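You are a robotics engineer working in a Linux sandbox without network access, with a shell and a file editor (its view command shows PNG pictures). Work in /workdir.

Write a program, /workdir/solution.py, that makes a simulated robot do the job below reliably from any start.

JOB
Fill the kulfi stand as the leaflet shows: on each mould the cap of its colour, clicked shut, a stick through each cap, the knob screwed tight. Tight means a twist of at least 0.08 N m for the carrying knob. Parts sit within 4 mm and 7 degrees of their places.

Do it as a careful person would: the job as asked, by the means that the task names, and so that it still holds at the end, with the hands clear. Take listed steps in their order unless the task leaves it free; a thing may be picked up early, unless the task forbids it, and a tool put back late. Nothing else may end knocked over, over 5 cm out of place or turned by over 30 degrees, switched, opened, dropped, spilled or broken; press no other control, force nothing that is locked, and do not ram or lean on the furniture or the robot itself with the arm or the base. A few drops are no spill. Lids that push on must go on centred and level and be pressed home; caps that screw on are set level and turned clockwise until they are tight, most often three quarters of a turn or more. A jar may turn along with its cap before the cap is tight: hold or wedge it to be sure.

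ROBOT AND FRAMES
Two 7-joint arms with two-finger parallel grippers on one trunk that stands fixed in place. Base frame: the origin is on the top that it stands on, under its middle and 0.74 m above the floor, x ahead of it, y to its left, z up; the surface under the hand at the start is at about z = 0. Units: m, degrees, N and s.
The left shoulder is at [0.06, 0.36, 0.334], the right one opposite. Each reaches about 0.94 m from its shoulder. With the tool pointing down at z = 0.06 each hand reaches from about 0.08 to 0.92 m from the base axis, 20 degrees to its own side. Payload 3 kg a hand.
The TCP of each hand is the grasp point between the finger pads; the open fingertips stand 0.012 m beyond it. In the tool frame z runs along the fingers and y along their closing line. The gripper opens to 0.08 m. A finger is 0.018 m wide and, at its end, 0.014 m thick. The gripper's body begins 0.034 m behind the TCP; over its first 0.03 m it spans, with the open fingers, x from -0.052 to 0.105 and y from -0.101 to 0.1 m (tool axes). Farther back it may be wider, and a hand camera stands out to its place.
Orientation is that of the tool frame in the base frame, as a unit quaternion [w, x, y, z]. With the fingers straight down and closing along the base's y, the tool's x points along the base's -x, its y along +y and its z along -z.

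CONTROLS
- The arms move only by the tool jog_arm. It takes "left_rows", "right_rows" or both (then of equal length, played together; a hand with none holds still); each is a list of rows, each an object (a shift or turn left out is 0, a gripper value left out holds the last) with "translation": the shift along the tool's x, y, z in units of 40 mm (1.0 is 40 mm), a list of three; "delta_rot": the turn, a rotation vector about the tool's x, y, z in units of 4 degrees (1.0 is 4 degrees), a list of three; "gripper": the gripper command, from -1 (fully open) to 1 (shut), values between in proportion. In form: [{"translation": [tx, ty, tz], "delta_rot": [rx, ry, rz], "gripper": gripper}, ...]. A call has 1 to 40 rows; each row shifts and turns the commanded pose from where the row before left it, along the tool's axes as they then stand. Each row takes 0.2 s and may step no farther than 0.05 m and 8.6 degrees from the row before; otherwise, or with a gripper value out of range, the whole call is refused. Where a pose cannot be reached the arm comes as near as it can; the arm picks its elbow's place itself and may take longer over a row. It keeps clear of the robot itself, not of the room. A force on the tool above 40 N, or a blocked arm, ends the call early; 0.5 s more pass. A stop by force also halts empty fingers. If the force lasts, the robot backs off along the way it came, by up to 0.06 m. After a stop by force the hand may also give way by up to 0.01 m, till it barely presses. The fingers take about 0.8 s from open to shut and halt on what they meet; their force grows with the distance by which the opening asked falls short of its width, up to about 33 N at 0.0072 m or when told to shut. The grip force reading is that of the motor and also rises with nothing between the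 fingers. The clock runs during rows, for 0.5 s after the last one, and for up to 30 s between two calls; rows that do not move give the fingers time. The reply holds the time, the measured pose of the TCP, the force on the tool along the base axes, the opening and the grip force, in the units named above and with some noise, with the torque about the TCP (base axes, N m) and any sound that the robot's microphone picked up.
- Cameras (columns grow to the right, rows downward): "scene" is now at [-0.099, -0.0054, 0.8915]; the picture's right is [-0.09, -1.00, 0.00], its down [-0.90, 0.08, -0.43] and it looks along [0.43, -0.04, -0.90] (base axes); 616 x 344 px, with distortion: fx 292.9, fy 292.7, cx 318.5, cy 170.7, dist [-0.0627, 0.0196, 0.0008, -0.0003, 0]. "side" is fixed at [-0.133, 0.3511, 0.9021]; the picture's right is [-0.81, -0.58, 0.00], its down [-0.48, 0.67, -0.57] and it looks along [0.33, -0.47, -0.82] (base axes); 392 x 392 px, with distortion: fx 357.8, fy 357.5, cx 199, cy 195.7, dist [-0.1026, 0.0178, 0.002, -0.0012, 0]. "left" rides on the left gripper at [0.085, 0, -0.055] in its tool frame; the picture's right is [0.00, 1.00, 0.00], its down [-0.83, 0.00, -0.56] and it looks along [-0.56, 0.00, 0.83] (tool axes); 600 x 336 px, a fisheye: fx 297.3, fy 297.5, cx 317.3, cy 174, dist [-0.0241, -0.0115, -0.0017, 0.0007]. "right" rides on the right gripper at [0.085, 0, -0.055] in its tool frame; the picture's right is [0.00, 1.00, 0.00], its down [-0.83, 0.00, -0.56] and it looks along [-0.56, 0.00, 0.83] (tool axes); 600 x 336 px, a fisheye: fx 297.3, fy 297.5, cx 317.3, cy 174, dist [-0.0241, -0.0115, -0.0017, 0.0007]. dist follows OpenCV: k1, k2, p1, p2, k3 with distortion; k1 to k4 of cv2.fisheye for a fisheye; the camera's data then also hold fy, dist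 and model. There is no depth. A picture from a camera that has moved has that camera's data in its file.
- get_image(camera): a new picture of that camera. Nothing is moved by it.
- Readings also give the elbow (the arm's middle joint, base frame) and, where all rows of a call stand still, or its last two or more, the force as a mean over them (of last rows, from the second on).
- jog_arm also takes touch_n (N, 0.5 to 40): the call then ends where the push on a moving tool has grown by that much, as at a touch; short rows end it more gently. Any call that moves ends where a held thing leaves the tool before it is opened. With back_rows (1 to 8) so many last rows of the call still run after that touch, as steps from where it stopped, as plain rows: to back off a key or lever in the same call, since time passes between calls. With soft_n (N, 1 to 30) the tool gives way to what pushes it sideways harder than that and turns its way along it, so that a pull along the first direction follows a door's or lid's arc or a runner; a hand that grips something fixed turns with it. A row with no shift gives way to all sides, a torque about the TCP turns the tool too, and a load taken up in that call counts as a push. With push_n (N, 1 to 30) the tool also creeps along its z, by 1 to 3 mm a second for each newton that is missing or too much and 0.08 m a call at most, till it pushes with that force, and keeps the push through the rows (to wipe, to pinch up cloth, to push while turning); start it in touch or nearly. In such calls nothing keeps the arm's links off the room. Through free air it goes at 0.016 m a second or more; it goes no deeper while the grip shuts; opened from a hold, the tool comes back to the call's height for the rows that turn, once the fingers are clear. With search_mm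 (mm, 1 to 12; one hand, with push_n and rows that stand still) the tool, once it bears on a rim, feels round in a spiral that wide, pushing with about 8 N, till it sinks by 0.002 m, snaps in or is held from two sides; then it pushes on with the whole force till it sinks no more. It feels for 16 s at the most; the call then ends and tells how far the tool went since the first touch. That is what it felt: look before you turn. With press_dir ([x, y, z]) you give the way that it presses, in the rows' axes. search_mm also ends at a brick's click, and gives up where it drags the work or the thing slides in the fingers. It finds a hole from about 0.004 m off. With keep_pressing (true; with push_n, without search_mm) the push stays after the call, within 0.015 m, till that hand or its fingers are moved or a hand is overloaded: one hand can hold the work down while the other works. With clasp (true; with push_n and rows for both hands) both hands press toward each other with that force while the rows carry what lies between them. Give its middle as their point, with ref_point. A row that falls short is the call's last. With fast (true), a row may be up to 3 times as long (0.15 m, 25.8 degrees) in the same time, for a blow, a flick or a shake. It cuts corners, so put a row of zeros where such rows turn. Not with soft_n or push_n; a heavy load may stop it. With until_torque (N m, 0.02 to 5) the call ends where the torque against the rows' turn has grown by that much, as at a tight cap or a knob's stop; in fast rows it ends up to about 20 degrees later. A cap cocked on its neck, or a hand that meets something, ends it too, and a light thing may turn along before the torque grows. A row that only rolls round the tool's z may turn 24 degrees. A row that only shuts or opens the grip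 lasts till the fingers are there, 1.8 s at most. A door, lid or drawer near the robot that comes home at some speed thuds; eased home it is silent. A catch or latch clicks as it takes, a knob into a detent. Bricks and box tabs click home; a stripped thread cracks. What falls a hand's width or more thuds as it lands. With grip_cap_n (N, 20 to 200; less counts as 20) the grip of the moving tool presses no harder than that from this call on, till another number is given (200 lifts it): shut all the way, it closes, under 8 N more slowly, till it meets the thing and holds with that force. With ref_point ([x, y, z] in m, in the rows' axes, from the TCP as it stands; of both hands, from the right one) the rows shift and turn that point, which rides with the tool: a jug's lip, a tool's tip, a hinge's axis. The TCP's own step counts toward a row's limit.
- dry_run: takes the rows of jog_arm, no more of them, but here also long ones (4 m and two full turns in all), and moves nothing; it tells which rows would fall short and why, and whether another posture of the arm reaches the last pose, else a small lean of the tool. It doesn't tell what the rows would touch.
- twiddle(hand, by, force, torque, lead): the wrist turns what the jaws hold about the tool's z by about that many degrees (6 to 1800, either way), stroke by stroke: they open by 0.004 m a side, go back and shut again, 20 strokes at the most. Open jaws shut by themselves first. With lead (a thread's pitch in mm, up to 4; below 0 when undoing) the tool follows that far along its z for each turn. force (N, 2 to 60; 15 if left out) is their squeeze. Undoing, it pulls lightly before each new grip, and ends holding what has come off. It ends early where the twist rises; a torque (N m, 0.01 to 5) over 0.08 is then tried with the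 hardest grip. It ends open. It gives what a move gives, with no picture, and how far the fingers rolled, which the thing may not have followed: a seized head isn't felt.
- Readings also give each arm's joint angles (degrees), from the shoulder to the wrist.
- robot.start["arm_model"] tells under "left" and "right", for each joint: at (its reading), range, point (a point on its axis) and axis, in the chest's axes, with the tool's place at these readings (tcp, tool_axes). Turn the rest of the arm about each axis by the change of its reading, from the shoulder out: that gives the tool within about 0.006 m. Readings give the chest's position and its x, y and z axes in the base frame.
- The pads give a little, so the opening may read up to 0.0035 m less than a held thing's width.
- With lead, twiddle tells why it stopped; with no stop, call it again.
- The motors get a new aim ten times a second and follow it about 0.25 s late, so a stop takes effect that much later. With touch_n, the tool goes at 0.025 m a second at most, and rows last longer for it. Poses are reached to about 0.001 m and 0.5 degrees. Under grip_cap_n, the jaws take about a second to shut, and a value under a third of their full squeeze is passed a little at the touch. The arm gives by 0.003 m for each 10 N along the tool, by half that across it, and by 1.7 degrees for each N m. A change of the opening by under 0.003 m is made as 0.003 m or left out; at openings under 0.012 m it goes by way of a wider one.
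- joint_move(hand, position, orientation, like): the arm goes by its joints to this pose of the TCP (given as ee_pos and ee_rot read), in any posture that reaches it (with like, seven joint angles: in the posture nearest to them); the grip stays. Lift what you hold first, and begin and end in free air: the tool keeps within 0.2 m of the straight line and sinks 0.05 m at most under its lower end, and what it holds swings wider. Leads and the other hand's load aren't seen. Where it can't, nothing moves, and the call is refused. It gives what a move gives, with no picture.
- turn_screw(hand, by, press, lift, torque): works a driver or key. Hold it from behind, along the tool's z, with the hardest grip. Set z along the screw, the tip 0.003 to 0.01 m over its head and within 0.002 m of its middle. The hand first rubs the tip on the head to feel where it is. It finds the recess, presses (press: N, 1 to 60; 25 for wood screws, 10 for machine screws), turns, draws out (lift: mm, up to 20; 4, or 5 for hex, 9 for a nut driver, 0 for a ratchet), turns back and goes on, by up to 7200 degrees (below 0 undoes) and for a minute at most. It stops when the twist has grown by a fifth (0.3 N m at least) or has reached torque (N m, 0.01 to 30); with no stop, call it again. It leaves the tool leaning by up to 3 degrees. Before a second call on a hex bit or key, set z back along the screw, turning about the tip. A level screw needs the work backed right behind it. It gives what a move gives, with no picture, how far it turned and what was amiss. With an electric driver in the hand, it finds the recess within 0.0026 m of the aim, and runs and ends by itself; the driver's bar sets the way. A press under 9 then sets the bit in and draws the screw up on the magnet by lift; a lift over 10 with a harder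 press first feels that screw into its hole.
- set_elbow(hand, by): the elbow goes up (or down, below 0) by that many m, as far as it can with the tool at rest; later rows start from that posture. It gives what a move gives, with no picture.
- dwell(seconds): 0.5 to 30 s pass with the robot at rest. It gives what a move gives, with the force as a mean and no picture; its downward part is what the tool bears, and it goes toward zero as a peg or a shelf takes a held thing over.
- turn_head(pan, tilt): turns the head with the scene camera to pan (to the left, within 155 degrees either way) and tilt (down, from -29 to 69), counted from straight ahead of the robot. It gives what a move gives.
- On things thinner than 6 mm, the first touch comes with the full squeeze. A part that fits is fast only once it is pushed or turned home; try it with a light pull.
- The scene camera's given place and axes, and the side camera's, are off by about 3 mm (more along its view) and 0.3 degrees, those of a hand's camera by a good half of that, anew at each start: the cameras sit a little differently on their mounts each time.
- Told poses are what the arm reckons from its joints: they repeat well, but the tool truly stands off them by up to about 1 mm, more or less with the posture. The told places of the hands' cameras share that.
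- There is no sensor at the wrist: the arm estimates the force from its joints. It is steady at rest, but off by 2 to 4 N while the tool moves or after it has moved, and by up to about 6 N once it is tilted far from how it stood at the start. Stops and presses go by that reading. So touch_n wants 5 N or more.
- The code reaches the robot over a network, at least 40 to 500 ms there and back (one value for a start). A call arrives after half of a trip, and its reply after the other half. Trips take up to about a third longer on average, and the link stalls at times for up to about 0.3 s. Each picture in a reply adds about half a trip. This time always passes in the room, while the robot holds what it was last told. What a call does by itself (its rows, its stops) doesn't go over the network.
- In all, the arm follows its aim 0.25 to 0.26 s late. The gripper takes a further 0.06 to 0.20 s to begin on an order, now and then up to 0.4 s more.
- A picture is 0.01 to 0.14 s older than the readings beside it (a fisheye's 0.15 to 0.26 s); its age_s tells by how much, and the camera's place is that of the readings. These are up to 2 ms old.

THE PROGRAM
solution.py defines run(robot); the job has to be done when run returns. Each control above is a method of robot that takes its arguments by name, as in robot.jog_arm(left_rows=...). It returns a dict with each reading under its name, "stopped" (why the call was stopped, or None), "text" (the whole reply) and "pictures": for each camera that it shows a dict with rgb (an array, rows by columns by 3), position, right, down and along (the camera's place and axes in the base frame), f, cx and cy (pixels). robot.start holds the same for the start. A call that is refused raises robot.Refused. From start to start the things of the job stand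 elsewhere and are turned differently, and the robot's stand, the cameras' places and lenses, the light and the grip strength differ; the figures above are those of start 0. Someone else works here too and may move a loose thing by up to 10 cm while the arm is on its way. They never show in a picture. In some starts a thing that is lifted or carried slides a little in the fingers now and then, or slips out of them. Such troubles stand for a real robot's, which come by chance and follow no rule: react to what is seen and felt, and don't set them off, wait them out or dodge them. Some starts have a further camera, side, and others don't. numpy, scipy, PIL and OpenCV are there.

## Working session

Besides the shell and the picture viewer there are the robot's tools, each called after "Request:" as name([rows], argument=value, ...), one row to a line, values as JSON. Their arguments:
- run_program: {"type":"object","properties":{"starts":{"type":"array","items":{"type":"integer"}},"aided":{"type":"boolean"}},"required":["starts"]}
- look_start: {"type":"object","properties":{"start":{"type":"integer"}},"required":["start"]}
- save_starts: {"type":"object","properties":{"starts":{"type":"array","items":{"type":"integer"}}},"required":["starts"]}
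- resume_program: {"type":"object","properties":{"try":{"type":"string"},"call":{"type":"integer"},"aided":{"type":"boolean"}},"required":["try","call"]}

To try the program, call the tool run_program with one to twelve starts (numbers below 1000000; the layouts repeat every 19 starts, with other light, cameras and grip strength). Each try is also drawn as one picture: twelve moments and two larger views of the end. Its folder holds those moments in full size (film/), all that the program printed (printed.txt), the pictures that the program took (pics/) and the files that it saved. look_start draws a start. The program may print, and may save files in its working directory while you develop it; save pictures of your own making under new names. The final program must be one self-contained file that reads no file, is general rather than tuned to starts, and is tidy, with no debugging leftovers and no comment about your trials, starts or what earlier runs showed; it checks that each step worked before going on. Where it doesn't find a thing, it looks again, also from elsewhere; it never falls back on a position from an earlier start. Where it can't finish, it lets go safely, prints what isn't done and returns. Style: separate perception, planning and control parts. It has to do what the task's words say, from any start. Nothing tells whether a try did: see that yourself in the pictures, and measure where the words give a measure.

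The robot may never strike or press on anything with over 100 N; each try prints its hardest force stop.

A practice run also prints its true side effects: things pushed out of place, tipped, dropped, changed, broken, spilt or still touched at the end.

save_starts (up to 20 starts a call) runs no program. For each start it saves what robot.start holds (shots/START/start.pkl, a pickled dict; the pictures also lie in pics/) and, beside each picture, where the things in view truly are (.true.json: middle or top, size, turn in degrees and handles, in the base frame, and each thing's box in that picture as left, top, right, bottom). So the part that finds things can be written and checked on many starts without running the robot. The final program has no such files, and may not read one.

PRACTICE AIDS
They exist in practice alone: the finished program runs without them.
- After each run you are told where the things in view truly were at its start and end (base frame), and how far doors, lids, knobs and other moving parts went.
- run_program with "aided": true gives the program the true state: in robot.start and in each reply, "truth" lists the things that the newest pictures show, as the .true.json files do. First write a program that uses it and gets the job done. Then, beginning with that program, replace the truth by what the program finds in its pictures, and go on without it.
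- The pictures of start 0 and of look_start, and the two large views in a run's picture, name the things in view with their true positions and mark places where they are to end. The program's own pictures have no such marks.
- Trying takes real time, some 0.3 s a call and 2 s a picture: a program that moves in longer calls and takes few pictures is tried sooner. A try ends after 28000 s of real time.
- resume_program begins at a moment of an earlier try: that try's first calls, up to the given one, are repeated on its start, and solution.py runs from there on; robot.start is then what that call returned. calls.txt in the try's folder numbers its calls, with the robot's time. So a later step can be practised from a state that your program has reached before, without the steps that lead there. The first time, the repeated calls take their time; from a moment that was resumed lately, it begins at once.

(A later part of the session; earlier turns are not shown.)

```bash
cd /workdir; cat src/a_model.py src/f_job.py
```

```text
"""Fills the kulfi stand as its leaflet shows: moulds, caps, knob, sticks.

The parts of this file: the model of the things, perception, planning, control, and the job.
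Lengths are in metres and angles in degrees; places are in the base frame unless told otherwise.
"""
from collections import Counter
from contextlib import suppress
from copy import copy
from dataclasses import dataclass, replace

import cv2
import numpy as np
from scipy.optimize import linear_sum_assignment
from scipy.spatial.transform import Rotation

# ======================================================================================
# Model: the things of the job and the hand
# ======================================================================================

HANDS = ("left", "right")
OTHER = {"left": "right", "right": "left"}
UP = np.array([0.0, 0.0, 1.0])
FINGERTIP = 0.012  # how far the fingers reach beyond the TCP
FINGER_WIDTH = 0.018
FALLEN, UPSIDE_DOWN = 10.0, 155.0  # the tilts from which a part counts as such

# The leaflet's view from above, counter-clockwise from the ring at the front.
COLOURS = ("yellow", "green", "pink", "white", "purple")


@dataclass(frozen=True)
class Shape:
    """A round solid, as (height, radius) pairs measured from its foot."""
    outline: tuple            # its outer profile, from the bottom up
    circles: tuple            # the rims and colour borders that show in a picture
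    flanks: tuple = ()        # the pieces of the outline whose sides show as straight edges
    bore: tuple = (1.0, 0.0)  # hollow from this height up, within this radius

    @property
    def height(self):
        return self.outline[-1][0]

    @property
    def radius(self):
        return max(r for _, r in self.outline)

    def width_at(self, height):
        """What the jaws read when they hold it at that height."""
        return 2 * np.interp(height + np.linspace(-0.008, 0.008, 9), *zip(*self.outline)).max() - 0.0005


MOULD = Shape(outline=((0.0, 0.0125), (0.051, 0.0188), (0.071, 0.021), (0.088, 0.021)),
              circles=((0.088, 0.021), (0.071, 0.021), (0.051, 0.0188), (0.0, 0.0125)),
              flanks=(0, 1, 2), bore=(0.075, 0.0203))
CAP = Shape(outline=((0.0, 0.025), (0.013, 0.025), (0.0131, 0.008), (0.023, 0.008)),
            circles=((0.0, 0.025), (0.0, 0.0218), (0.013, 0.025), (0.023, 0.008), (0.0131, 0.008), (0.021, 0.0035)),
            flanks=(0, 2), bore=(0.0, 0.0))
KNOB = Shape(outline=((0.0, 0.0076), (0.0155, 0.0076), (0.0203, 0.0164), (0.030, 0.0164), (0.0315, 0.013)),
             circles=((0.0, 0.0076), (0.0203, 0.0165), (0.0305, 0.016)), flanks=(0, 1, 2))
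STICK = Shape(outline=((0.0, 0.003), (0.14, 0.003)), circles=((0.0, 0.003), (0.14, 0.003)), flanks=(0,))
STICK_SIDES = replace(STICK, circles=())
STICK_BEVEL = 0.001
HOLDER = Shape(outline=((0.0, 0.01), (0.029, 0.01)), circles=((0.0, 0.01), (0.029, 0.01)), flanks=(0,))
DISC = Shape(outline=((0.0, 0.092), (0.009, 0.092)), circles=((0.0, 0.092), (0.009, 0.092)))
RING = Shape(outline=((0.046, 0.0214), (0.054, 0.0214)),
             circles=((0.046, 0.0214), (0.054, 0.0214), (0.046, 0.0178)), bore=(0.0, 0.0178))
CUP = Shape(outline=((0.009, 0.016), (0.017, 0.016)), circles=((0.017, 0.016), (0.017, 0.0137)), bore=(0.0, 0.0137))
POST = Shape(outline=((0.009, 0.006), (0.135, 0.006), (0.1351, 0.003), (0.147, 0.003)),
             circles=((0.135, 0.006), (0.147, 0.003)), flanks=(0, 2))
RING_CIRCLE, RING_LEVEL = 0.064, 0.05  # where the rings' middles are: how far from the post, and how high
TRAY_SIZE = np.array([0.315, 0.296])
TRAY_FLOOR, TRAY_RIM = 0.004, 0.012
LEAFLET_WIDTH = 0.44


@dataclass(frozen=True, eq=False)
class Patch:
    """Circles round a part's axis on which it shows its colour, and how that looks against the fingers' grey."""
    heights: tuple
    radius: float
    tints: dict           # by colour: log(red / green) and log(yellow / blue)
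    lightness: tuple      # the least and the most, as the log of a ratio
    glossy: bool = False  # whether a lamp's gloss can hide the colour


KULFI = Patch((0.088,), 0.008, lightness=(-0.4, 1.0), glossy=True,
              tints={"yellow": (0.18, 0.88), "green": (-0.11, 0.40), "pink": (0.30, 0.10),
                     "white": (0.07, 0.15), "purple": (0.28, -0.20)})
PLASTIC = Patch((0.013,), 0.017, lightness=(-0.6, 1.0),
                tints={"yellow": (0.23, 1.25), "green": (-0.52, 0.32), "pink": (0.59, 0.08),
                       "white": (0.03, 0.05), "purple": (0.43, -0.42)})
BLACK = Patch((0.030,), 0.008, lightness=(-3.0, -0.6), glossy=True, tints={"black": (0.0, 0.0)})
BAMBOO = Patch(tuple(np.linspace(0.05, 0.13, 9)), 0.0, lightness=(-0.8, 1.0), tints={"bamboo": (0.2, 0.5)})


@dataclass(frozen=True, eq=False)
class Kind:
    """What the parts of one kind share. Heights are measured from the part's foot."""
    name: str
    shape: Shape
    rim: tuple       # (height, radius) of the circle by which it is found from above
    top: Patch       # its colour when it stands
    side: Patch      # its colour when it has fallen
    tilts: tuple     # the tilts at which it comes to rest when it falls
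    grasp: float     # where the TCP is when it is held
    handles: tuple   # where the TCP may be when it is held for the other hand to take
    opening: float   # how far the jaws open round it
    seat: float      # how high its foot stands above the table when it is home
    short: float     # how far short of that it may rest when it has just been set on
    ledges: tuple    # the heights above the table of the rims that its foot must pass, from the top down


MOULDS = Kind("mould", MOULD, rim=(0.088, 0.021), top=KULFI, side=replace(PLASTIC, heights=(0.061,), radius=0.02),
              tilts=(83,), grasp=0.079, handles=(0.04, 0.028, 0.016), opening=0.064,
              seat=0.012, short=0.003, ledges=(0.054, 0.017))
CAPS = Kind("cap", CAP, rim=(0.013, 0.025), top=PLASTIC, side=replace(PLASTIC, heights=(0.007,), radius=0.013),
            tilts=(29, 180), grasp=0.0145, handles=(0.0,), opening=0.068,
            seat=0.090, short=0.005, ledges=(0.100,))
KNOBS = Kind("knob", KNOB, rim=(0.028, 0.016), top=BLACK, side=replace(BLACK, heights=(0.023,), radius=0.007),
             tilts=(62, 180), grasp=0.0245, handles=(0.003,), opening=0.054,
             seat=0.135, short=0.009, ledges=(0.147,))
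STICKS = Kind("stick", STICK, rim=(0.029, 0.01), top=BAMBOO, side=BAMBOO,
              tilts=(90,), grasp=0.131, handles=(0.06, 0.04, 0.02), opening=0.028,
              seat=0.016, short=0.006, ledges=(0.113,))
KINDS = (MOULDS, CAPS, KNOBS, STICKS)
BELOW = {CAPS: MOULDS, STICKS: CAPS}

# The job's steps in the leaflet's order: a kind of part, and the colour of its place.
STEPS = ([(MOULDS, colour) for colour in COLOURS] + [(CAPS, colour) for colour in COLOURS] + [(KNOBS, "black")]
         + [(STICKS, colour) for colour in COLOURS])


# ======================================================================================
# The job
# ======================================================================================

SURVEY_PLACES = np.array([[0.39, 0.07, 0.35], [0.29, 0.21, 0.35], [0.39, 0.33, 0.35]])  # of the left hand
SURVEY_SHIFTS = np.array([[0.0, 0.0, 0.0], [-0.04, 0.05, -0.03], [0.03, -0.04, 0.03]])
TIGHT = 0.15  # N m
ROUNDS, TRIES_IN_A_ROW = 3, 3


class Job:
    """Takes the parts to the stand one by one, with one hand at a time."""

    def __init__(self, robot):
        readings = dict(robot.start)
        self.hands = {side: Hand(robot, side, readings) for side in HANDS}
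        for side, hand in self.hands.items():
            hand.other = self.hands[OTHER[side]]
            hand.arm = hand.arm.among(hand.other.arm.capsules(PARKED))
        self.arms = {side: hand.arm for side, hand in self.hands.items()}
        self.hand = self.hands["right"]
        self.scene = Scene()
        self.surveys = 0
        self.step = None
        self.tried = []  # the steps, hands and pitches that were tried
        self.sounds = {step: [] for step in STEPS}  # what was heard during each step
        self.faults = dict.fromkeys(STEPS, "not reached")  # the steps that are not done, and why

    def space(self, without=None):
        scene = self.scene
        return Space(scene.assembly() + scene.loose_bodies(without) + scene.empty_holders, scene.trays, scene.leaflet)

    # ---- looking about

    def get_ready(self):
        for hand in self.hands.values():
            hand.rise(0.34)
            hand.go(np.r_[min(hand.pose[0], 0.42), hand.pose[1:]])
            mount, support = find_mount(hand.look())
            if support > 0.4:
                hand.mount = mount
        self.use("left")

    def use(self, side):
        """Goes on with that hand; the other one is parked, unless it offers a part."""
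        self.hand = self.hands[side]
        if not self.hand.other.held:
            self.hand.other.travel(PARKED, self.space())

    def survey(self):
        """Looks over the whole table with both hands, each time from other places."""
        places, views = SURVEY_PLACES + SURVEY_SHIFTS[self.surveys % len(SURVEY_SHIFTS)], []
        self.surveys += 1
        for side in sorted(HANDS, key=lambda side: side != self.hand.side):
            self.use(side)
            for place in places[::-1] if views else places:
                posture = plan_view(self.hand.arm, place * [1, 1 if side == "left" else -1, 1], self.space())
                if posture is not None:
                    self.hand.travel(posture, self.space())
                    views.append(self.hand.look())
        self.scene.take_survey(views)

    # ---- taking, carrying and setting down

    def plan_for(self, part, aim, body=None, to_offer=False):
        """The best plan for taking a part to the aim, from where it is or else from where that body is."""
        def bias(hand, pitch):
            return 0.8 * (hand != self.hand.side) + 0.7 * self.tried.count((self.step, hand, pitch)) ** 2

        taken = Part(part.kind, part.colour, body) if body else part
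        return plan_pick(self.arms, self.space(part), taken, aim, bias, to_offer)

    def approach(self, plan):
        """Brings the plan's hand high over the plan's pose."""
        self.tried.append((self.step, plan.hand, plan.pose[4]))
        self.use(plan.hand)
        self.hand.travel(plan.posture, self.space())
        self.hand.way_out = way_up(plan.pose, plan.sidestep, HOVER_HEIGHT)
        self.hand.go(self.hand.way_out[-1])

    def come_close(self, plan):
        """Goes on down to close over the plan's pose."""
        for corner in way_up(plan.pose, plan.sidestep, HOVER_HEIGHT)[-2:0:-1] + [lifted(plan.pose, CLOSE_OVER)]:
            self.hand.go(corner)

    def sight(self, part, plan, views):
        """Adds a view of a part to the views, and sets the plan's pose to where the part is now."""
        bearing = part.body.bearing
        views.append(self.hand.look())
        if not self.scene.track_part(views, part):
            raise Trouble(f"the {part.colour} {part.kind.name} is not where it was")
        turn = wrap(part.body.bearing - bearing)
        yaw = plan.pose[3] + (turn if part.fallen and abs(turn) < 25 else 0.0)
        plan.pose = lifted(grasp_poses(part.body, plan.height, [yaw], plan.pose[4], self.scene.trays)[0], plan.shallow)

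    def grasp(self, part, plan):
        """Comes down on a part, looking twice on the way, and shuts the jaws on it."""
        self.approach(plan)
        hand, views = self.hand, []
        hand.grip(part.kind.opening)
        hand.go(lookout(plan, part.body.at(part.kind.rim[0]) if part.standing else plan.pose[:3]))
        self.sight(part, plan, views)
        self.come_close(plan)
        self.sight(part, plan, views)
        if hand.move(plan.pose, touch_n=GUARD) and hand.pose[2] > plan.pose[2] + 0.002:
            raise Trouble(f"the fingers met something beside the {part.colour} {part.kind.name}")
        if part.ring is not None:
            hand.move(righting(part, plan.pose[None])[0][0], touch_n=GUARD)
        self.scene.take_up(part)
        hand.seize(part, plan.height)

    def pick(self, part, plan):
        """Takes a loose part and lifts it clear of all else."""
        self.grasp(part, plan)
        if part.ring is not None:
            self.hand.go(righting(part, plan.pose[None])[1][0], step=0.004)
        self.hand.leave(carry_height(part.kind))
        self.hand.check_grip()

    def carry(self, aims):
        """Takes the lifted part over the aim that is best to reach; gives that aim."""
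        hand, kind, space, options = self.hand, self.hand.held.kind, self.space(), []
        arm = hand.arm.without_margin()
        for aim in aims:
            ends, costs = aim.poses(kind, hand.held.body, space)
            if len(ends):
                goals, costs = plan_carries(arm, hand.posture[None], hand.pose[None], ends, costs, space)
                options.append((costs[0], goals[0], aim))
        cost, goal, aim = min(options, key=lambda option: option[0], default=(np.inf, None, None))
        if not np.isfinite(cost):
            raise Trouble(f"there is no way to carry the {kind.name}")
        hand.go(at_height(goal, hand.pose[2]), turn=goal[3] - hand.pose[3])
        hand.check_grip()
        return aim

    def set_down(self, aims):
        """Sets the lifted part down at one of the aims."""
        hand, aim = self.hand, self.carry(aims)
        with suppress(Trouble):
            hand.look_at_held()
        hand.check_grip()
        rest = pose_for(hand.held.body, aim.foot, hand.pose[3], aim.tilt)
        hand.go(lifted(rest, CLOSE_OVER + 0.01))
        hand.feel_down(rest)
        body = hand.held_body() if aim.tilt else upright(hand.held.kind.shape, aim.foot, aim.foot[2])
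        self.scene.loose.append(replace(hand.held, body=body))
        hand.release()
        hand.leave()

    def lay_back(self, plan):
        """Lays the held part back where that plan took it."""
        self.approach(plan)
        self.come_close(plan)
        self.hand.feel_down(plan.pose)
        self.hand.release()

    def hand_over(self, aim):
        """Holds the part upright between the arms, where the other hand takes it from above."""
        giver, part = self.hand, self.hand.held
        meeting = plan_handover(self.arms, giver.side, part, aim, self.space())
        if meeting is None:
            raise Trouble(f"there is no way to hand the {part.kind.name} over")
        giver.travel(meeting[0], self.space())
        giver.check_grip()
        self.grasp(replace(part, body=giver.held_body()), meeting[1])
        giver.release()
        self.hand.leave()
        giver.go(backed_off(giver.pose))
        giver.travel(PARKED, self.space())
        self.hand.go(at_height(self.hand.pose, carry_height(part.kind)))
        self.hand.check_grip()

    def take(self, part, aim):
        """Gets a part upright into a hand, a fallen one by way of the other hand; tells whether there was a way."""
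        fallen = part.fallen
        plan = self.plan_for(part, aim, to_offer=fallen)
        if plan is None and fallen and part.kind is STICKS:
            part.body = Body(STICK, part.body.at(STICK.height), -part.body.axis)
            plan = self.plan_for(part, aim, to_offer=True)
        if plan is None:
            return False
        self.pick(part, plan)
        try:
            if fallen:
                self.hand_over(aim)
        except Trouble:
            if self.hands[plan.hand].is_gripping():
                self.hand.leave()
                self.lay_back(plan)
            raise
        return True

    def shift(self, part, suits, as_it_lies=False):
        """Stands or lays a part at a free place that suits; tells whether there was a way."""
        for place in self.scene.free_places(part.kind, part):
            aim = aim_at_rest(place, as_it_lies and part.body)
            plan = suits(place) and self.plan_for(part, aim)
            if plan:
                self.pick(part, plan)
                self.set_down([aim])
                return True
        return False

    def make_way(self, part, aim):
        """For a part that can't be taken to its aim: stands it where it can, or gets it or a neighbour into the open."""
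        def distance(point):
            return np.linalg.norm((point - part.body.middle)[:2])

        def in_the_open(place):
            sticks = self.scene.candidates(STICKS, None)
            return distance(place) > 0.05 and all(np.linalg.norm(stick.body.foot - place) > 0.17 for stick in sticks)

        neighbours = [other for other in self.scene.loose
                      if other is not part and other.kind is not STICKS and distance(other.body.foot) < 0.13]
        if not (self.shift(part, lambda place: self.plan_for(part, aim, upright(part.kind.shape, place, place[2])))
                or part.fallen and part.kind is not STICKS and self.shift(part, in_the_open, as_it_lies=True)
                or any(self.shift(other, lambda place: distance(place) > 0.15)
                       for other in sorted(neighbours, key=lambda other: distance(other.body.foot)))):
            raise Trouble(f"there is no way to take the {part.colour} {part.kind.name}")

    def fetch(self, kind, colour):
        """Brings a part over its home on the stand."""
        if not self.scene.candidates(kind, colour):
            raise Trouble(f"the {kind.name} is not to be seen")
        aim = aim_at_home(kind, colour, self.scene)
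        for _ in range(4):
            for part in self.scene.candidates(kind, colour):
                if self.take(part, aim):
                    self.carry([aim])
                    return
            self.make_way(part, aim)
        raise Trouble(f"the {kind.name} is hemmed in")

    # ---- fitting

    def check_stand(self, view, held=()):
        if not self.scene.track_stand(view, held):
            raise Trouble("the stand is not where it was")

    def line_up(self, colour):
        """Brings the held part's foot close over its place on the stand; gives the pose that has it home."""
        hand, kind = self.hand, self.hand.held.kind
        for attempt in range(5):
            view, body = hand.look_at_held()
            if kind is MOULDS and band_colour(view, body, colour) != colour:
                raise Trouble("the mould in the hand has another colour")
            self.check_stand(view, [body])
            foot, receiver = self.scene.home(kind, colour).foot, self.scene.receiver(kind, colour)
            if receiver and attempt:
                found, support = self.scene.locate(view, receiver, [body])
                if support >= LEAST_SUPPORT:
                    foot[:2] = found.foot[:2]
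            home = pose_for(hand.held.body, foot, hand.pose[3])
            if self.space().hand_gap(home[None], kind.opening)[0] < 0.0:
                raise Trouble(f"the {kind.name} has slid so far that the hand has no room at the stand")
            hand.go(lifted(home, waiting_height(kind) - kind.seat))
            if attempt and np.linalg.norm((foot - body.foot)[:2]) < 0.0015:
                break
        return home

    def lower(self, home):
        """Lowers the held part to its home, feeling round where it catches on a rim; tells whether it got there."""
        hand, kind = self.hand, self.hand.held.kind
        for level in (*kind.ledges, kind.seat):
            if hand.held_body().foot[2] < level - 0.003 or not hand.feel_down(lifted(home, level - kind.seat)):
                continue
            hand.check_grip()
            foot = hand.held_body().foot
            if foot[2] > kind.seat + kind.short and abs(foot[2] - level) < 0.004:
                hand.press(8, 2, search_mm=3)
                hand.check_grip()
                foot = hand.held_body().foot
                home = np.r_[hand.pose[:2], home[2:]]
            if foot[2] <= kind.seat + kind.short or foot[2] > level - 0.003:
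                return foot[2] <= kind.seat + kind.short
        return False

    def put_on(self, kind, colour):
        """Brings a part to the stand and lets go of it in its place."""
        self.fetch(kind, colour)
        hand = self.hand
        for _ in range(3):
            home = self.line_up(colour)
            if self.lower(home) or kind is not STICKS and hand.look_at_held()[1].foot[2] <= kind.seat + kind.short:
                foot = hand.held_body().foot
                hand.release()
                self.scene.fitted.append((kind, colour))
                return foot
            hand.rise(home[2] + waiting_height(kind) - kind.seat)
        raise Trouble(f"the {kind.name} did not go into its place")

    def check_home(self, kind, colour, short=0.0):
        """Looks whether a part is in its home, or at most that far short of it; notes and tells that."""
        view, scene = self.hand.look(), self.scene
        least = LEAST_AT_HOME if (kind, colour) in scene.fitted else SURELY_AT_HOME
        scene.fitted = [step for step in scene.fitted if step != (kind, colour)]
        self.check_stand(view)
        if scene.evidence_at_home(view, kind, colour, short) >= least:
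            scene.fitted.append((kind, colour))
        return (kind, colour) in scene.fitted

    def finds_at_home(self, kind, colour):
        """Brings an empty hand over a part's home; tells whether the part is in it."""
        plan = self.plan_for(Part(kind, colour, self.scene.home(kind, colour)), aim_at_home(kind, colour, self.scene))
        if plan is None:
            raise Trouble(f"there is no way to the {kind.name}")
        self.approach(plan)
        self.hand.grip(kind.opening)
        return self.check_home(kind, colour, kind.short)

    def fingertips_onto(self, point, opening):
        """Sets the fingertips on a level top at the point; gives how much higher than that they meet it."""
        top = np.r_[point + FINGERTIP * UP, self.hand.pose[3], 0.0]
        self.hand.go(lifted(top, 0.01))
        self.hand.grip(opening)
        if not self.hand.feel_down(top):
            raise Trouble("the fingertips met nothing")
        return self.hand.pose[2] - top[2]

    def click_shut(self, foot):
        for _ in range(2):
            self.fingertips_onto(np.r_[foot[:2], CAPS.seat + CAPS.rim[0]], 0.023)
            self.hand.press(30, 2.4)
            if any("snap" in sound for sound in self.hand.sounds):
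                return
        raise Trouble("the cap did not click")

    def screw_tight(self, foot):
        self.hand.go([*foot + KNOBS.grasp * UP, self.hand.pose[3], 0.0])
        if not any(self.hand.screw(900, TIGHT) for _ in range(5)):
            raise Trouble("the knob did not come tight")
        if self.fingertips_onto(np.r_[self.hand.pose[:2], KNOBS.seat + KNOB.height], 0.012) > 0.005:
            raise Trouble("the knob has jammed before it was down")

    def take_step(self, kind, colour):
        """Puts a part on, unless it was set on before or has fallen into its home, and makes it fast."""
        if self.scene.stand is None:
            raise Trouble("the stand is not to be seen")
        if ((kind, colour) in self.scene.fitted or self.scene.lacks(kind, colour)) and self.finds_at_home(kind, colour):
            foot = self.scene.home(kind, colour).foot
        else:
            foot = self.put_on(kind, colour)
        if kind is CAPS:
            self.click_shut(foot)
        if kind is KNOBS:
            self.screw_tight(foot)
        self.hand.leave()
        if not self.check_home(kind, colour):
            raise Trouble(f"the {kind.name} is not to be seen on the stand")

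    # ---- the whole

    def let_go(self):
        """Ends with the hands empty and clear; what is held is stood at a free place, or else lowered till it rests."""
        if self.hand.is_gripping():
            with suppress(Trouble):
                self.hand.leave(carry_height(self.hand.held.kind))
                self.use(self.hand.side)
                self.set_down([aim_at_rest(place) for place in self.scene.free_places(self.hand.held.kind)])
        for hand in (self.hand, self.hand.other):
            if hand.is_gripping():
                with suppress(Trouble):
                    hand.move(at_height(hand.pose, TRAY_FLOOR + FINGERTIP), touch_n=GUARD)
            if hand.held:
                hand.release()
            hand.leave()

    def attempt(self, kind, colour):
        """Takes a step; after a trouble it lets go and looks about anew."""
        self.step = kind, colour
        for hand in self.hands.values():
            hand.sounds = self.sounds[kind, colour]
        try:
            self.take_step(kind, colour)
            del self.faults[kind, colour]
        except Trouble as trouble:
            print(f"{colour} {kind.name}: {trouble}; looking again")
            self.faults[kind, colour] = str(trouble)
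            for remedy in (self.let_go, self.survey):
                with suppress(Trouble):
                    remedy()

    def do(self):
        """Takes the leaflet's steps kind by kind; one that keeps failing comes again after the others of its kind."""
        self.get_ready()
        self.survey()
        for kind in KINDS:
            colours = [colour for step_kind, colour in STEPS if step_kind is kind for _ in range(TRIES_IN_A_ROW)]
            for colour in ROUNDS * colours:
                if (BELOW.get(kind), colour) in self.faults:
                    self.faults[kind, colour] = f"its {BELOW[kind].name} is not done"
                elif (kind, colour) in self.faults:
                    self.attempt(kind, colour)
        self.hand.travel(PARKED, self.space())


def run(robot):
    job = Job(robot)
    try:
        job.do()
    except Trouble as trouble:
        print(f"Stopped: {trouble}")
    for (kind, colour), fault in job.faults.items():
        print(f"Not done: {colour} {kind.name} ({fault})")
```

```bash
cd /workdir; cat src/c_scene.py
```

```text
# ======================================================================================
# Perception: finding the stand and the parts, and keeping track of them
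# ======================================================================================

CELL = 0.002
LEAST_SCORE = 0.27
LEAST_SUPPORT = 0.19
SURE_SUPPORT = 0.26
LEAST_LIKENESS = 0.3
LEAST_AT_HOME, SURELY_AT_HOME = 0.22, 0.29  # of the evidence for a part that was set on, and for one that was not
LEAST_STANDING = 0.24  # of the support for a part that stands at a new place
LEAST_IN_RING = 0.36  # of the support for a mould that has dropped into its ring
LEAST_FALLEN = 0.145  # of a fallen part's votes times its support
# Where a held part is looked for: how far down the fingers (m), give or take so much (m), and how many pixels wide.
SLIDES = ((0.0, 0.001, 8), (0.0, 0.004, 30), (0.009, 0.003, 20), (0.017, 0.003, 20))
LEANING = (58, 35)  # the tilts at which a mould is looked for that has toppled against the rings
LEVELS = np.arange(0.006, 0.04, 0.008)  # the heights at which the edges of a fallen part are looked for
DIRECTIONS = heading(np.arange(0, 180, 12))
WORK_MIDDLE = np.array([0.38, 0.0])
GRID = np.stack(np.meshgrid(np.arange(0.04, 0.62, CELL), np.arange(-0.72, 0.72, CELL), indexing="ij"), -1)


def upright(shape, place, height=0.0):
    return Body(shape, np.array([place[0], place[1], height]), UP)


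def grid_in(view, height):
    """Where the grid's cells show in the view at this height, and how much the view counts for each."""
    points = np.concatenate([GRID, np.full(GRID.shape[:2] + (1,), height)], -1)
    pixels = view.project(points)
    steepness = unit(view.eye - points)[..., 2]
    return pixels, ((view.sample(view.free.astype(np.float32), pixels) > 0.99) * steepness ** 4).astype(np.float32)


def edges_on_grid(view, height, directions):
    """For each direction, how clearly the view shows a level edge across it in each cell; and the cells' weights."""
    pixels, weight = grid_in(view, height)
    flat = view.sample(cv2.GaussianBlur(view.rgb, (0, 0), 0.8), pixels)
    gx, gy = (cv2.Scharr(flat, cv2.CV_32F, dy, 1 - dy) / 32 for dy in (0, 1))
    xx, xy, yy = (gx * gx).sum(2), (gx * gy).sum(2), (gy * gy).sum(2)
    edges = []
    for cos, sin in directions.astype(np.float32):
        across = np.maximum(xx * cos * cos + 2 * xy * cos * sin + yy * sin * sin, 0)
        edge = np.maximum(np.sqrt(across) - 1.5 * np.sqrt(np.maximum(xx + yy - across, 0)), 0) ** 2
        edges.append(np.float32(edge / (edge + (1.5 * view.faint) ** 2)))
    return np.array(edges), weight


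def rim_votes(views, height, radius):
    """For each cell of the grid, how well the views bear out a level circle round it (0 to 1)."""
    votes, weights = np.zeros((2, *GRID.shape[:2]), np.float32)
    for view in views:
        edges, weight = edges_on_grid(view, height, DIRECTIONS)
        own = np.zeros((*GRID.shape[:2], 2), np.float32)
        for edge, (cos, sin) in zip(edges, DIRECTIONS):
            for step in (radius / CELL, -radius / CELL):
                shift = np.array([[1, 0, step * sin], [0, 1, step * cos]])
                own += cv2.warpAffine(np.dstack([weight * edge, weight]), shift, edge.shape[::-1]) / 30
        votes += cv2.dilate(own[..., 0], np.ones((3, 3)))
        weights += own[..., 1]
    return votes / (weights + 0.2)


def mean_on_grid(views, images, heights):
    """For each cell of the grid, the mean of the views' images at these heights over it."""
    total, weights = np.zeros((2, *GRID.shape[:2]), np.float32)
    for view, image in zip(views, images):
        for height in heights:
            pixels, weight = grid_in(view, height)
            total += weight * view.sample(image, pixels)
            weights += weight
    return total / (weights + 0.2 * len(heights))


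def rod_image(view):
    """How clearly each pixel lies on something thin and yellowish (0 to 1)."""
    yellow = cv2.GaussianBlur(view.rgb @ np.float32([1, 1, -2]), (0, 0), 1.0)
    ridge = cv2.morphologyEx(yellow, cv2.MORPH_TOPHAT, cv2.getStructuringElement(cv2.MORPH_ELLIPSE, (17, 17)))
    return ridge ** 2 / (ridge ** 2 + 20 ** 2)


def likeness(patch, colour, tints):
    """How like the tints are to the patch in that colour (0 to 1)."""
    depth = np.linalg.norm(patch.tints[colour])
    miss = np.linalg.norm(tints[..., :2] - patch.tints[colour], axis=-1) / (0.09 + 0.27 * depth)
    off = np.maximum(patch.lightness[0] - 0.7 * depth - tints[..., 2], tints[..., 2] - patch.lightness[1])
    return np.exp(-0.5 * (miss ** 2 + (off.clip(0) / 0.2) ** 2))


def cell_at(place):
    return tuple(np.round((place - GRID[0, 0]) / CELL).astype(int))


def peaks(votes, least, apart, count):
    """The best places on the grid, with their votes."""
    votes, found = cv2.GaussianBlur(votes, (0, 0), 0.8), []
    while len(found) < count and votes.max() > least:
        place = GRID[np.unravel_index(votes.argmax(), votes.shape)]
        found.append((place, float(votes.max())))
        votes = votes * (np.linalg.norm(GRID - place, axis=2) > apart)
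    return found


@dataclass
class Stand:
    """The kulfi stand: its centre on the table, and the direction from there to the yellow mould's ring."""
    centre: np.ndarray
    angle: float

    def bearing(self, colour):
        return self.angle + 72 * COLOURS.index(colour)

    def place(self, colour):
        """The middle of that colour's ring; for any other colour, the post."""
        return self.centre + RING_CIRCLE * heading(self.bearing(colour)) if colour in COLOURS else self.centre

    def bodies(self):
        return ([upright(DISC, self.centre), upright(POST, self.centre)]
                + [upright(shape, self.place(colour)) for colour in COLOURS for shape in (RING, CUP)])

    def moved(self, motion):
        rot, shift = motion
        return Stand(rot[:2, :2] @ self.centre + shift[:2], self.angle + np.degrees(np.arctan2(rot[1, 0], rot[0, 0])))


@dataclass
class Tray:
    centre: np.ndarray
    angle: float

    def beyond_rim(self, points):
        """How far outside the rim the points are, seen from above; below zero inside it."""
        local = (points[..., :2] - self.centre) @ heading(self.angle + np.array([0, 90])).T
        return (np.abs(local) - TRAY_SIZE / 2).max(-1)


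def floor_at(points, trays):
    """The height of the tray or table under the points."""
    return TRAY_FLOOR * np.any([tray.beyond_rim(points) < 0 for tray in trays], 0)


@dataclass(eq=False)
class Part:
    """A part that is still to be fitted, where it was last seen."""
    kind: Kind
    colour: str
    body: Body
    ring: np.ndarray = None  # for a mould that has dropped into its ring, the middle of that

    @property
    def fallen(self):
        return self.ring is None and self.body.tilt > FALLEN

    @property
    def standing(self):
        return bool(not self.fallen and self.body.foot[2] < TRAY_FLOOR + 0.001)

    @property
    def patch(self):
        return self.kind.side if self.fallen else self.kind.top

    def bodies(self):
        return [self.body] + [Body(HOLDER, self.body.foot, UP)] * (self.kind is STICKS and self.standing)

    def patch_points(self, eye):
        """Where its colour shows: all round on one that is upright, on the near side of one that has fallen."""
        rings = np.array([self.body.ring(height, self.patch.radius) for height in self.patch.heights])
        nearest = np.argsort(np.linalg.norm(rings[0] - eye, axis=1))
        return rings[:, nearest[:5] if self.fallen else nearest].reshape(-1, 3)

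    def likeness(self, views, others):
        """How like its own colour the views show it (0 to 1); the steeper a view, the more it counts."""
        total, weights = 0.0, 0.0
        for view in views:
            points = self.patch_points(view.eye)
            seen = points[view.shows(points, others)]
            if len(seen):
                tints = np.median(view.tints(view.project(seen)[None])[0], 0)
                weight = unit(view.eye - seen[0])[2] ** 4 * (len(seen) / len(points)) ** 4
                total += weight * np.log(likeness(self.patch, self.colour, tints) + 0.05)
                weights += weight
        return np.exp(total / weights) if weights > (len(views) > 1) * 0.1 else 0.0


def find_stand(views):
    """The stand, with the ring nearest to the robot taken for the front one; None if the views don't show it."""
    discs = peaks(rim_votes(views, DISC.height, DISC.radius) * (GRID[..., 0] > 0.15), 0.45, 0.1, 1)
    if not discs:
        return None
    centre, angles = discs[0][0], np.arange(144.0, 216.0)
    cells = np.round((centre + RING_CIRCLE * heading(angles[:, None] + 72 * np.arange(5)) - GRID[0, 0]) / CELL)
    rims = [(RING.height, RING.radius)] + [(kind.seat + kind.rim[0], kind.rim[1]) for kind in (MOULDS, CAPS)]
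    votes = cv2.GaussianBlur(np.max([rim_votes(views, *rim) for rim in rims], 0), (0, 0), 1.5)
    return Stand(centre, angles[cv2.remap(votes, *np.float32(cells.T[::-1]), cv2.INTER_LINEAR).sum(0).argmax()])


def find_trays(views, stand):
    """The trays on either side of the stand, or those of them that the views show."""
    seen = [edges_on_grid(view, TRAY_RIM, np.eye(2)) for view in views]
    edges = sum(edge * weight for edge, weight in seen) / (sum(weight for _, weight in seen) + 0.1)
    edges, angles = [cv2.blur(edge, (3, 3)) for edge in edges], np.arange(-24.0, 24.1, 1.5)
    middle, votes = int(TRAY_SIZE.max() / CELL * 0.75), []
    for angle in angles:
        axes, vote = heading(angle + np.array([0, 90])), 0
        for i, edge in enumerate(edges):
            sides = (np.array([-0.5, 0.5])[:, None, None] * TRAY_SIZE[i] * axes[i]
                     + np.linspace(-0.45, 0.45, 100)[:, None] * TRAY_SIZE[1 - i] * axes[1 - i])
            kernel = np.zeros((2 * middle + 1, 2 * middle + 1), np.float32)
            np.add.at(kernel, tuple(np.round(sides.reshape(-1, 2) / CELL).astype(int).T + middle), 1 / 400)
            vote = vote + cv2.filter2D(edge, -1, kernel, borderType=cv2.BORDER_CONSTANT)
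        votes.append(vote)
    best, aside = np.argmax(votes, 0), np.abs(GRID[..., 1] - stand.centre[1]) > 0.17
    return [Tray(place, angles[best[cell_at(place)]])
            for place, _ in peaks(np.max(votes, 0) * aside, 0.35, TRAY_SIZE.min(), 2)]


def find_leaflet(views):
    """The middle of the line on which the leaflet's white stands on the table; None if the views don't show it."""
    white, weights = np.zeros((2, *GRID.shape[:2]), np.float32)
    for view in views:
        pixels, weight = grid_in(view, 0.0)
        lightness = view.tints(pixels)[..., 2]
        if weight.any():
            white += weight * np.clip((lightness - np.percentile(lightness[weight > 0], 70)) / 0.3, 0, 1)
            weights += weight
    strip = cv2.blur(white / (weights + 0.01), (round(LEAFLET_WIDTH / CELL), 5))
    found = peaks((np.roll(strip, -3, 0) - np.roll(strip, 3, 0)) * (GRID[..., 0] > 0.44), 0.3, 0.1, 1)
    return found[0][0] if found else None


def clear_of(bodies, radius):
    """The cells of the grid on which something of this radius has room beside the bodies."""
    room = np.ones(GRID.shape[:2], bool)
    for x, y, width, _ in (column for body in bodies for column in body.columns()):
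        room &= np.hypot(GRID[..., 0] - x, GRID[..., 1] - y) > width + radius
    return room


def find_parts(views, kind, colours, known):
    """The upright parts of a kind and of these colours that the views show, beside the known bodies."""
    if not colours:
        return []
    votes = rim_votes(views, TRAY_FLOOR - 0.001 + kind.rim[0], kind.rim[1])
    if kind is STICKS:
        votes = np.sqrt(votes * mean_on_grid(views, [rod_image(view) for view in views], np.linspace(0.05, 0.135, 6)))
    found = peaks(votes * (GRID[..., 0] < 0.53) * clear_of(known, kind.rim[1] - 0.005), 0.3, 1.5 * kind.rim[1], 20)
    parts = [[Part(kind, colour, upright(kind.shape, place, TRAY_FLOOR)) for colour in colours] for place, _ in found]
    scores = np.reshape([vote * part.likeness(views, known) for row, (_, vote) in zip(parts, found) for part in row],
                        (len(found), len(colours)))
    return [parts[i][j] for i, j in zip(*linear_sum_assignment(-scores)) if scores[i, j] > LEAST_SCORE]


def resting(shape, tilt, bearing):
    """A body that rests on a tray with its middle over the origin, tilted towards the bearing."""
    cos, sin = heading(tilt)
    axis = np.r_[sin * heading(bearing), cos]
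    lift = max(radius * sin - height * cos for height, radius in shape.outline)
    return Body(shape, np.r_[-axis[:2] * shape.height / 2, TRAY_FLOOR + lift], axis)


def edges_by_level(views):
    """For each of the levels and directions, how clearly the views show an edge at or next to each cell."""
    def widened(edges, weight):
        return np.array([cv2.dilate(edge, np.ones((3, 3))) for edge in edges]) * weight, weight

    sums = [[sum(part) for part in zip(*(widened(*edges_on_grid(view, height, DIRECTIONS)) for view in views))]
            for height in LEVELS]
    return [edges / (weights + 0.1) for edges, weights in sums]


def gathered(maps, offsets):
    """For each cell, the mean of the maps, each read at its offset from that cell."""
    return sum(np.roll(each, -np.round(offset[:2] / CELL).astype(int), (0, 1))
               for each, offset in zip(maps, offsets)) / len(offsets)


def outline_votes(edges, body):
    """For each cell, how well the edges bear out the body, as seen from above, shifted from the origin to there."""
    points, tangents = body.contour(UP, 0.006)
    hidden = body.contains(points[:, None] + np.arange(0, 0.05, 0.002)[:, None] * UP).any(1)
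    seen = ~hidden & (np.abs(tangents[:, 2]) < 0.9)
    levels = np.abs(points[seen, 2:] - LEVELS).argmin(1)
    directions = np.abs(tangents[seen, :2] @ DIRECTIONS.T).argmin(1)
    return gathered([edges[i][j] for i, j in zip(levels, directions)], points[seen])


def refit(views, part, bodies, others, reach):
    """The part where these bodies of it best fit the views, and their support; it is kept standing, or in its ring."""
    side = unit(np.cross(UP, part.body.axis) + [1e-6, 0, 0])
    rise = 0.15 * part.body.shape.radius if part.fallen else 0.003
    pivot, spread = part.body.middle, [0.003, 0.003, 0, 0, 0, 0] if part.standing else [0.003, 0.003, rise, 6, 6, 6]
    if part.ring is not None:
        pivot, spread = part.ring, [0.001, 0.001, 0.0015, 5, 5, 0]
    motion, support = fit_bodies(views, bodies, spread, reach, others, pivot, np.c_[np.cross(side, UP), side, UP])
    return replace(part, body=part.body.moved(motion)), support


def settle(views, part, others):
    """The part where it best fits the views that look down on it, and how well they bear it out."""
    middle = part.body.middle
    weights = np.array([view.shows(middle[None], others)[0] * unit(view.eye - middle)[2] for view in views])
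    views = [views[i] for i in np.argsort(-weights)[:3] if weights[i] > min(0.7, 0.9 * weights.max())]
    part, support = refit(views, part, [part.body], others, 11)
    return part, support * min(2 * part.likeness(views, others), 1)


def find_fallen(views, edges, kind, colour, known, back, least):
    """A part where it has fallen, short of the table's back, and how well the views bear it out; or None and 0."""
    if kind is STICKS:
        images = [rod_image(view) for view in views]
    else:
        images = [np.float32(likeness(kind.side, colour, view.tints(view.pixels))) for view in views]
    paint = mean_on_grid(views, images, [0.007 + kind.shape.radius * 0.7])
    room = clear_of(known, 0.002 if kind is STICKS else -0.005) * (GRID[..., 0] > 0.13) * (GRID[..., 0] < back)
    rooms = dict.fromkeys(kind.tilts, room)
    if kind is MOULDS:
        rooms.update(dict.fromkeys(LEANING, room & ~clear_of([body for body in known if body.shape is RING], 0.05)))
    fits = []
    for tilt, room in rooms.items():
        guesses = []
        for bearing in np.arange(0, 360, 0.6 / kind.shape.height if tilt < 180 else 360):
            body = resting(kind.shape, tilt, bearing)
            points = body.at(np.linspace(0, 0.14, 24)[:, None]) if kind is STICKS else body.ring(*kind.side.heights, 0.006)
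            votes = outline_votes(edges, body) * np.sqrt(gathered([paint] * len(points), points)) * room
            guesses += [(vote, body.moved((np.eye(3), np.r_[place, 0]))) for place, vote in peaks(votes, 0.0, 0.05, 2)]
        fits += [(*settle(views, Part(kind, colour, body), known), vote)
                 for vote, body in sorted(guesses, key=lambda guess: -guess[0])[:4 if kind is STICKS else 16]]
    part, support, vote = max(fits, key=lambda fit: fit[1] * fit[2], default=(None, 0, 0))
    return (part, support) if support * vote > least * (2 if kind is STICKS else 1) else (None, 0.0)


def find_in_ring(views, colour, place, known):
    """A mould that has dropped into the ring at the place, where it may lean; and how well the views bear it out."""
    ring = np.r_[place, RING_LEVEL]
    axes = [UP] + [unit(np.r_[0.27 * heading(bearing), 1.0]) for bearing in range(0, 360, 45)]
    guesses = [Part(MOULDS, colour, Body(MOULD, ring - 0.035 * axis, axis), ring) for axis in axes]
    return max((settle(views, guess, known) for guess in guesses), key=lambda fit: fit[1])


class Scene:
    """Where the stand and the loose parts were last seen, and what is on the stand."""

    def __init__(self):
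        self.leaflet = None
        self.stand = None
        self.trays = []
        self.loose = []
        self.empty_holders = []
        self.fitted = []         # the steps whose parts are on the stand
        self.misses = Counter()  # how often each part was searched for in vain

    def standing(self, shape, place):
        """A body of the shape that stands at the place, on a tray or on the table."""
        return upright(shape, place, floor_at(place, self.trays))

    def home(self, kind, colour):
        return upright(kind.shape, self.stand.place(colour), kind.seat)

    def receiver(self, kind, colour):
        """The body that is to take a part, where that can be seen on its own."""
        if kind is KNOBS:
            return upright(POST, self.stand.centre)
        return self.home(BELOW[kind], colour) if kind in BELOW else None

    def assembly(self):
        return self.stand.bodies() + [self.home(*step) for step in self.fitted] if self.stand else []

    def loose_bodies(self, without=None):
        return [body for part in self.loose if part is not without for body in part.bodies()]

    def candidates(self, kind, colour):
        return [part for part in self.loose if part.kind is kind and (kind is STICKS or part.colour == colour)]

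    def missing(self, kind):
        """The colours of the parts of a kind that are neither on the stand nor known to be loose."""
        colours = [step[1] for step in STEPS if step[0] is kind and step not in self.fitted]
        if kind is STICKS:
            return (len(colours) - len(self.candidates(kind, None))) * list(BAMBOO.tints)
        return [colour for colour in colours if not self.candidates(kind, colour)]

    def lacks(self, kind, colour):
        """Whether a part that this step might need is missing or has fallen."""
        return (bool({colour, *BAMBOO.tints} & set(self.missing(kind)))
                or any(part.fallen for part in self.candidates(kind, colour)))

    def free_places(self, kind, without=None):
        """A few places at which a part of the kind can be stood: in the empty holders, or else well apart on the trays."""
        others = self.assembly() + self.loose_bodies(without)
        if kind is STICKS:
            return [holder.foot for holder in self.empty_holders
                    if all(np.linalg.norm((body.foot - holder.foot)[:2]) > 0.015 for body in others)]
        spots = GRID[::5, ::5]
        room = np.min([np.linalg.norm(spots - body.middle[:2], axis=2) - body.shape.radius
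                       for body in others + self.empty_holders], 0, initial=0.11)
        on_tray = np.any([tray.beyond_rim(spots) < -0.045 for tray in self.trays], 0)
        votes = (room > 0.055) * on_tray * (1 + 5 * room - np.linalg.norm((spots - WORK_MIDDLE) * [2, 1], axis=2))
        return [np.r_[place, TRAY_FLOOR] for place, _ in peaks(np.kron(votes, np.ones((5, 5))), 0.1, 0.09, 6)]

    def forget(self, part):
        self.loose = [other for other in self.loose if other is not part]

    def take_up(self, part):
        self.forget(part)
        self.empty_holders += part.bodies()[1:]

    def take_survey(self, views):
        """Finds the stand and all loose parts anew; a part that does not stand where it stood gets a closer search."""
        def stood_there(part):
            return any(old.kind is part.kind and not old.fallen
                       and np.linalg.norm((old.body.foot - part.body.foot)[:2]) < 0.006 for old in before)

        if self.leaflet is None:
            self.leaflet = find_leaflet(views)
        stand, before = find_stand(views), self.loose if self.stand else None
        if stand and self.stand:
            stand.angle += 72 * round((self.stand.angle - stand.angle) / 72)
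        self.stand, self.loose = stand or self.stand, []
        if self.stand is None:
            return
        self.trays = max(find_trays(views, self.stand), self.trays, key=len)
        for kind in (CAPS, MOULDS, STICKS, KNOBS):
            found = find_parts(views, kind, self.missing(kind), self.assembly() + self.loose_bodies() + self.empty_holders)
            self.loose += [replace(part, body=self.standing(kind.shape, part.body.foot))
                           for part in found if before is None or stood_there(part)]
        edges = edges_by_level(views) if any(self.missing(kind) for kind in KINDS) else None
        for kind in (CAPS, MOULDS, STICKS, KNOBS):
            while self.missing(kind):
                finds = [self.search(views, edges, kind, colour) for colour in dict.fromkeys(self.missing(kind))]
                surest, _ = max(finds, key=lambda find: find[1])
                if surest is None:
                    break
                self.loose.append(surest)
            self.misses.update((kind, colour) for colour in self.missing(kind))

    def search(self, views, edges, kind, colour):
        """A missing part and how well the views bear it out, or None and 0; after each miss a fainter sign will do."""
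        known, back = self.assembly() + self.loose_bodies(), 0.56 if self.leaflet is None else self.leaflet[0] - 0.005
        least = LEAST_FALLEN * 0.85 ** min(self.misses[kind, colour], 3)
        finds = [find_fallen(views, edges, kind, colour, known, back, least)]
        for part in find_parts(views, kind, 3 * [colour], known):
            part.body = self.standing(kind.shape, part.body.foot)
            support = settle(views, part, known)[1]
            if support > LEAST_STANDING:
                finds.append((part, support + 0.05))
        if kind is MOULDS:
            part, support = find_in_ring(views, colour, self.stand.place(colour), known)
            if support > LEAST_IN_RING:
                finds.append((part, support))
        return max(finds, key=lambda find: find[1])

    def track_part(self, views, part):
        """Sharpens a part's place, by the last view alone where it stands; tells whether it is still there."""
        others = self.assembly() + self.loose_bodies(without=part)
        reach = 10 if part.standing or len(views) > 1 else 20
        found, support = refit(views[-1:] if part.standing else views, part, part.bodies(), others, reach)
        coloured = part.patch.glossy and support > 0.35 or found.likeness(views[-1:], others) >= LEAST_LIKENESS
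        if support < (SURE_SUPPORT if part.kind is STICKS else LEAST_SUPPORT) or not coloured:
            self.forget(part)
            return False
        part.body = found.body
        return True

    def track_stand(self, view, held=()):
        """Sharpens the stand's place; tells whether it is still there."""
        motion, support = fit_bodies([view], self.assembly(), [0.003, 0.003, 0, 0, 0, 3.0], 10,
                                     [*held, *self.loose_bodies()])
        if support >= LEAST_SUPPORT:
            self.stand = self.stand.moved(motion)
        return support >= LEAST_SUPPORT

    def locate(self, view, body, held=()):
        """Where a body of the assembly truly is, and the fit's support."""
        others = [other for other in self.assembly()
                  if other.shape is not body.shape or np.linalg.norm(other.foot - body.foot) > 0.01]
        motion, support = fit_bodies([view], [body], [0.001, 0.001, 0, 0, 0, 0], 6, [*held, *others])
        return body.moved(motion), support

    def evidence_at_home(self, view, kind, colour, short):
        """How well edges and colour bear out that the part is in its home, or at most that far short of it."""
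        body, support = max((self.locate(view, self.home(kind, colour).moved((np.eye(3), lift * UP)))
                             for lift in np.arange(0.0, short + 0.001, 0.002)), key=lambda fit: fit[1])
        part = Part(kind, "bamboo" if kind is STICKS else colour, body)
        return support if kind.top.glossy else support * np.sqrt(part.likeness([view], self.assembly()))


def band_colour(view, body, expected):
    """The colour of the band round a held mould; in doubt, the expected one."""
    band = body.ring(*MOULDS.side.heights, MOULDS.side.radius)
    near_side = band[np.argsort(np.linalg.norm(band - view.eye, axis=1))[:5]]
    tints = np.median(view.tints(view.project(near_side)[None])[0], 0)
    return max(COLOURS, key=lambda colour: likeness(MOULDS.side, colour, tints) + 0.5 * (colour == expected))


def stick_tip(view, body):
    """A ray to the lower end of a held stick, where its hue ends or its shade takes a step; None if it shows no end."""
    level = body.at((view.eye - body.foot) @ body.axis)
    line = level + STICK.radius * unit(view.eye - level) - body.axis / np.linspace(1 / 0.096, 1 / 0.6, 560)[:, None]
    colours = np.log(view.sample(view.rgb, view.project(line)[None])[0] + 8)
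    change = colours - np.median(colours[:200], 0)
    shade = change.mean(1, keepdims=True)
    steps = shade[:, 0] - np.cumsum(np.gradient(cv2.GaussianBlur(shade, (0, 0), 4)[:, 0]).clip(-0.004, 0.004))
    unlike = np.hypot(np.linalg.norm(change - shade, axis=1) / 0.13, (steps - np.median(steps[:200])) / 0.22)
    end = np.cumsum(1 - np.minimum(unlike, 2)).argmax()
    return unit(line[end] - view.eye) if 110 < end < len(line) - 20 else None


def top_support(view, body):
    """How well the view bears out the rim of a held stick's upper end."""
    around = np.r_[-50:51:10, 130:231:10]
    rim = body.at(STICK.height - STICK_BEVEL) + STICK.radius * heading(around) @ view.tool[:, :2].T
    tangents = heading(around + 90) @ view.tool[:, :2].T
    return fit_motion([view], lambda _, motion: (rim + motion[1], tangents), view.tcp, view.tool,
                      np.array([0, 0.0002, 0.001, 0, 0, 0]), 8)[1]


def track_held_stick(view, body):
    """As track_held, for a stick. Its sides give its lean across the picture.

    A lower end that shows a little off means that it leans the other way. One that shows far off means that it
    has slid, unless its upper end is plainly where it was.
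    """
    tcp, tool = view.tcp, view.tool
    motion, support = fit_bodies([view], [replace(body, shape=STICK_SIDES)], [0, 0.0004, 0, 0.5, 0, 0], 8, [], tcp, tool)
    body = body.moved(motion)
    ray = stick_tip(view, body)
    if support < LEAST_SUPPORT or ray is None:
        return None
    eye, pivot = view.eye - STICK_BEVEL * tool[:, 0], body.at((tcp - body.foot) @ body.axis)
    nearest = eye + ray * ((pivot - eye) @ ray)
    foot = nearest + ray * np.sqrt(max(((pivot - body.foot) ** 2).sum() - ((nearest - pivot) ** 2).sum(), 0))
    slide = np.linalg.lstsq(np.c_[body.axis, ray], body.foot - eye, rcond=None)[0][0]
    leaning, slid = Body(STICK, foot, unit(pivot - foot)), replace(body, foot=body.at(-slide))
    if 0.003 < abs(slide) < 0.025 and top_support(view, slid) > top_support(view, leaning) - 0.1:
        return slid
    return leaning


def track_held(view, body):
    """Where a part now sits between the fingers, having been where body says; None if it can't be made out."""
    if body.shape is STICK:
        return track_held_stick(view, body)
    across, fits = view.tool[:, 1], []
    frame = np.c_[np.cross(body.axis, across), across, -body.axis]
    skew = 0.2 + 4 * abs(body.axis @ view.tool[:, 0])  # the jaws may not square up a part that they take aslant
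    for drop, slide, reach in SLIDES:
        lower = replace(body, foot=body.at(-drop))
        motion, support = fit_bodies([view], [lower], [slide, 0.0004, slide, skew, 1200 * slide, 0], reach,
                                     pivot=view.tcp, frame=frame)
        fits.append((support - 0.04 * bool(fits) - 7 * drop, support, lower.moved(motion)))
    _, support, body = max(fits, key=lambda fit: fit[0])
    return body if support >= LEAST_SUPPORT else None
```

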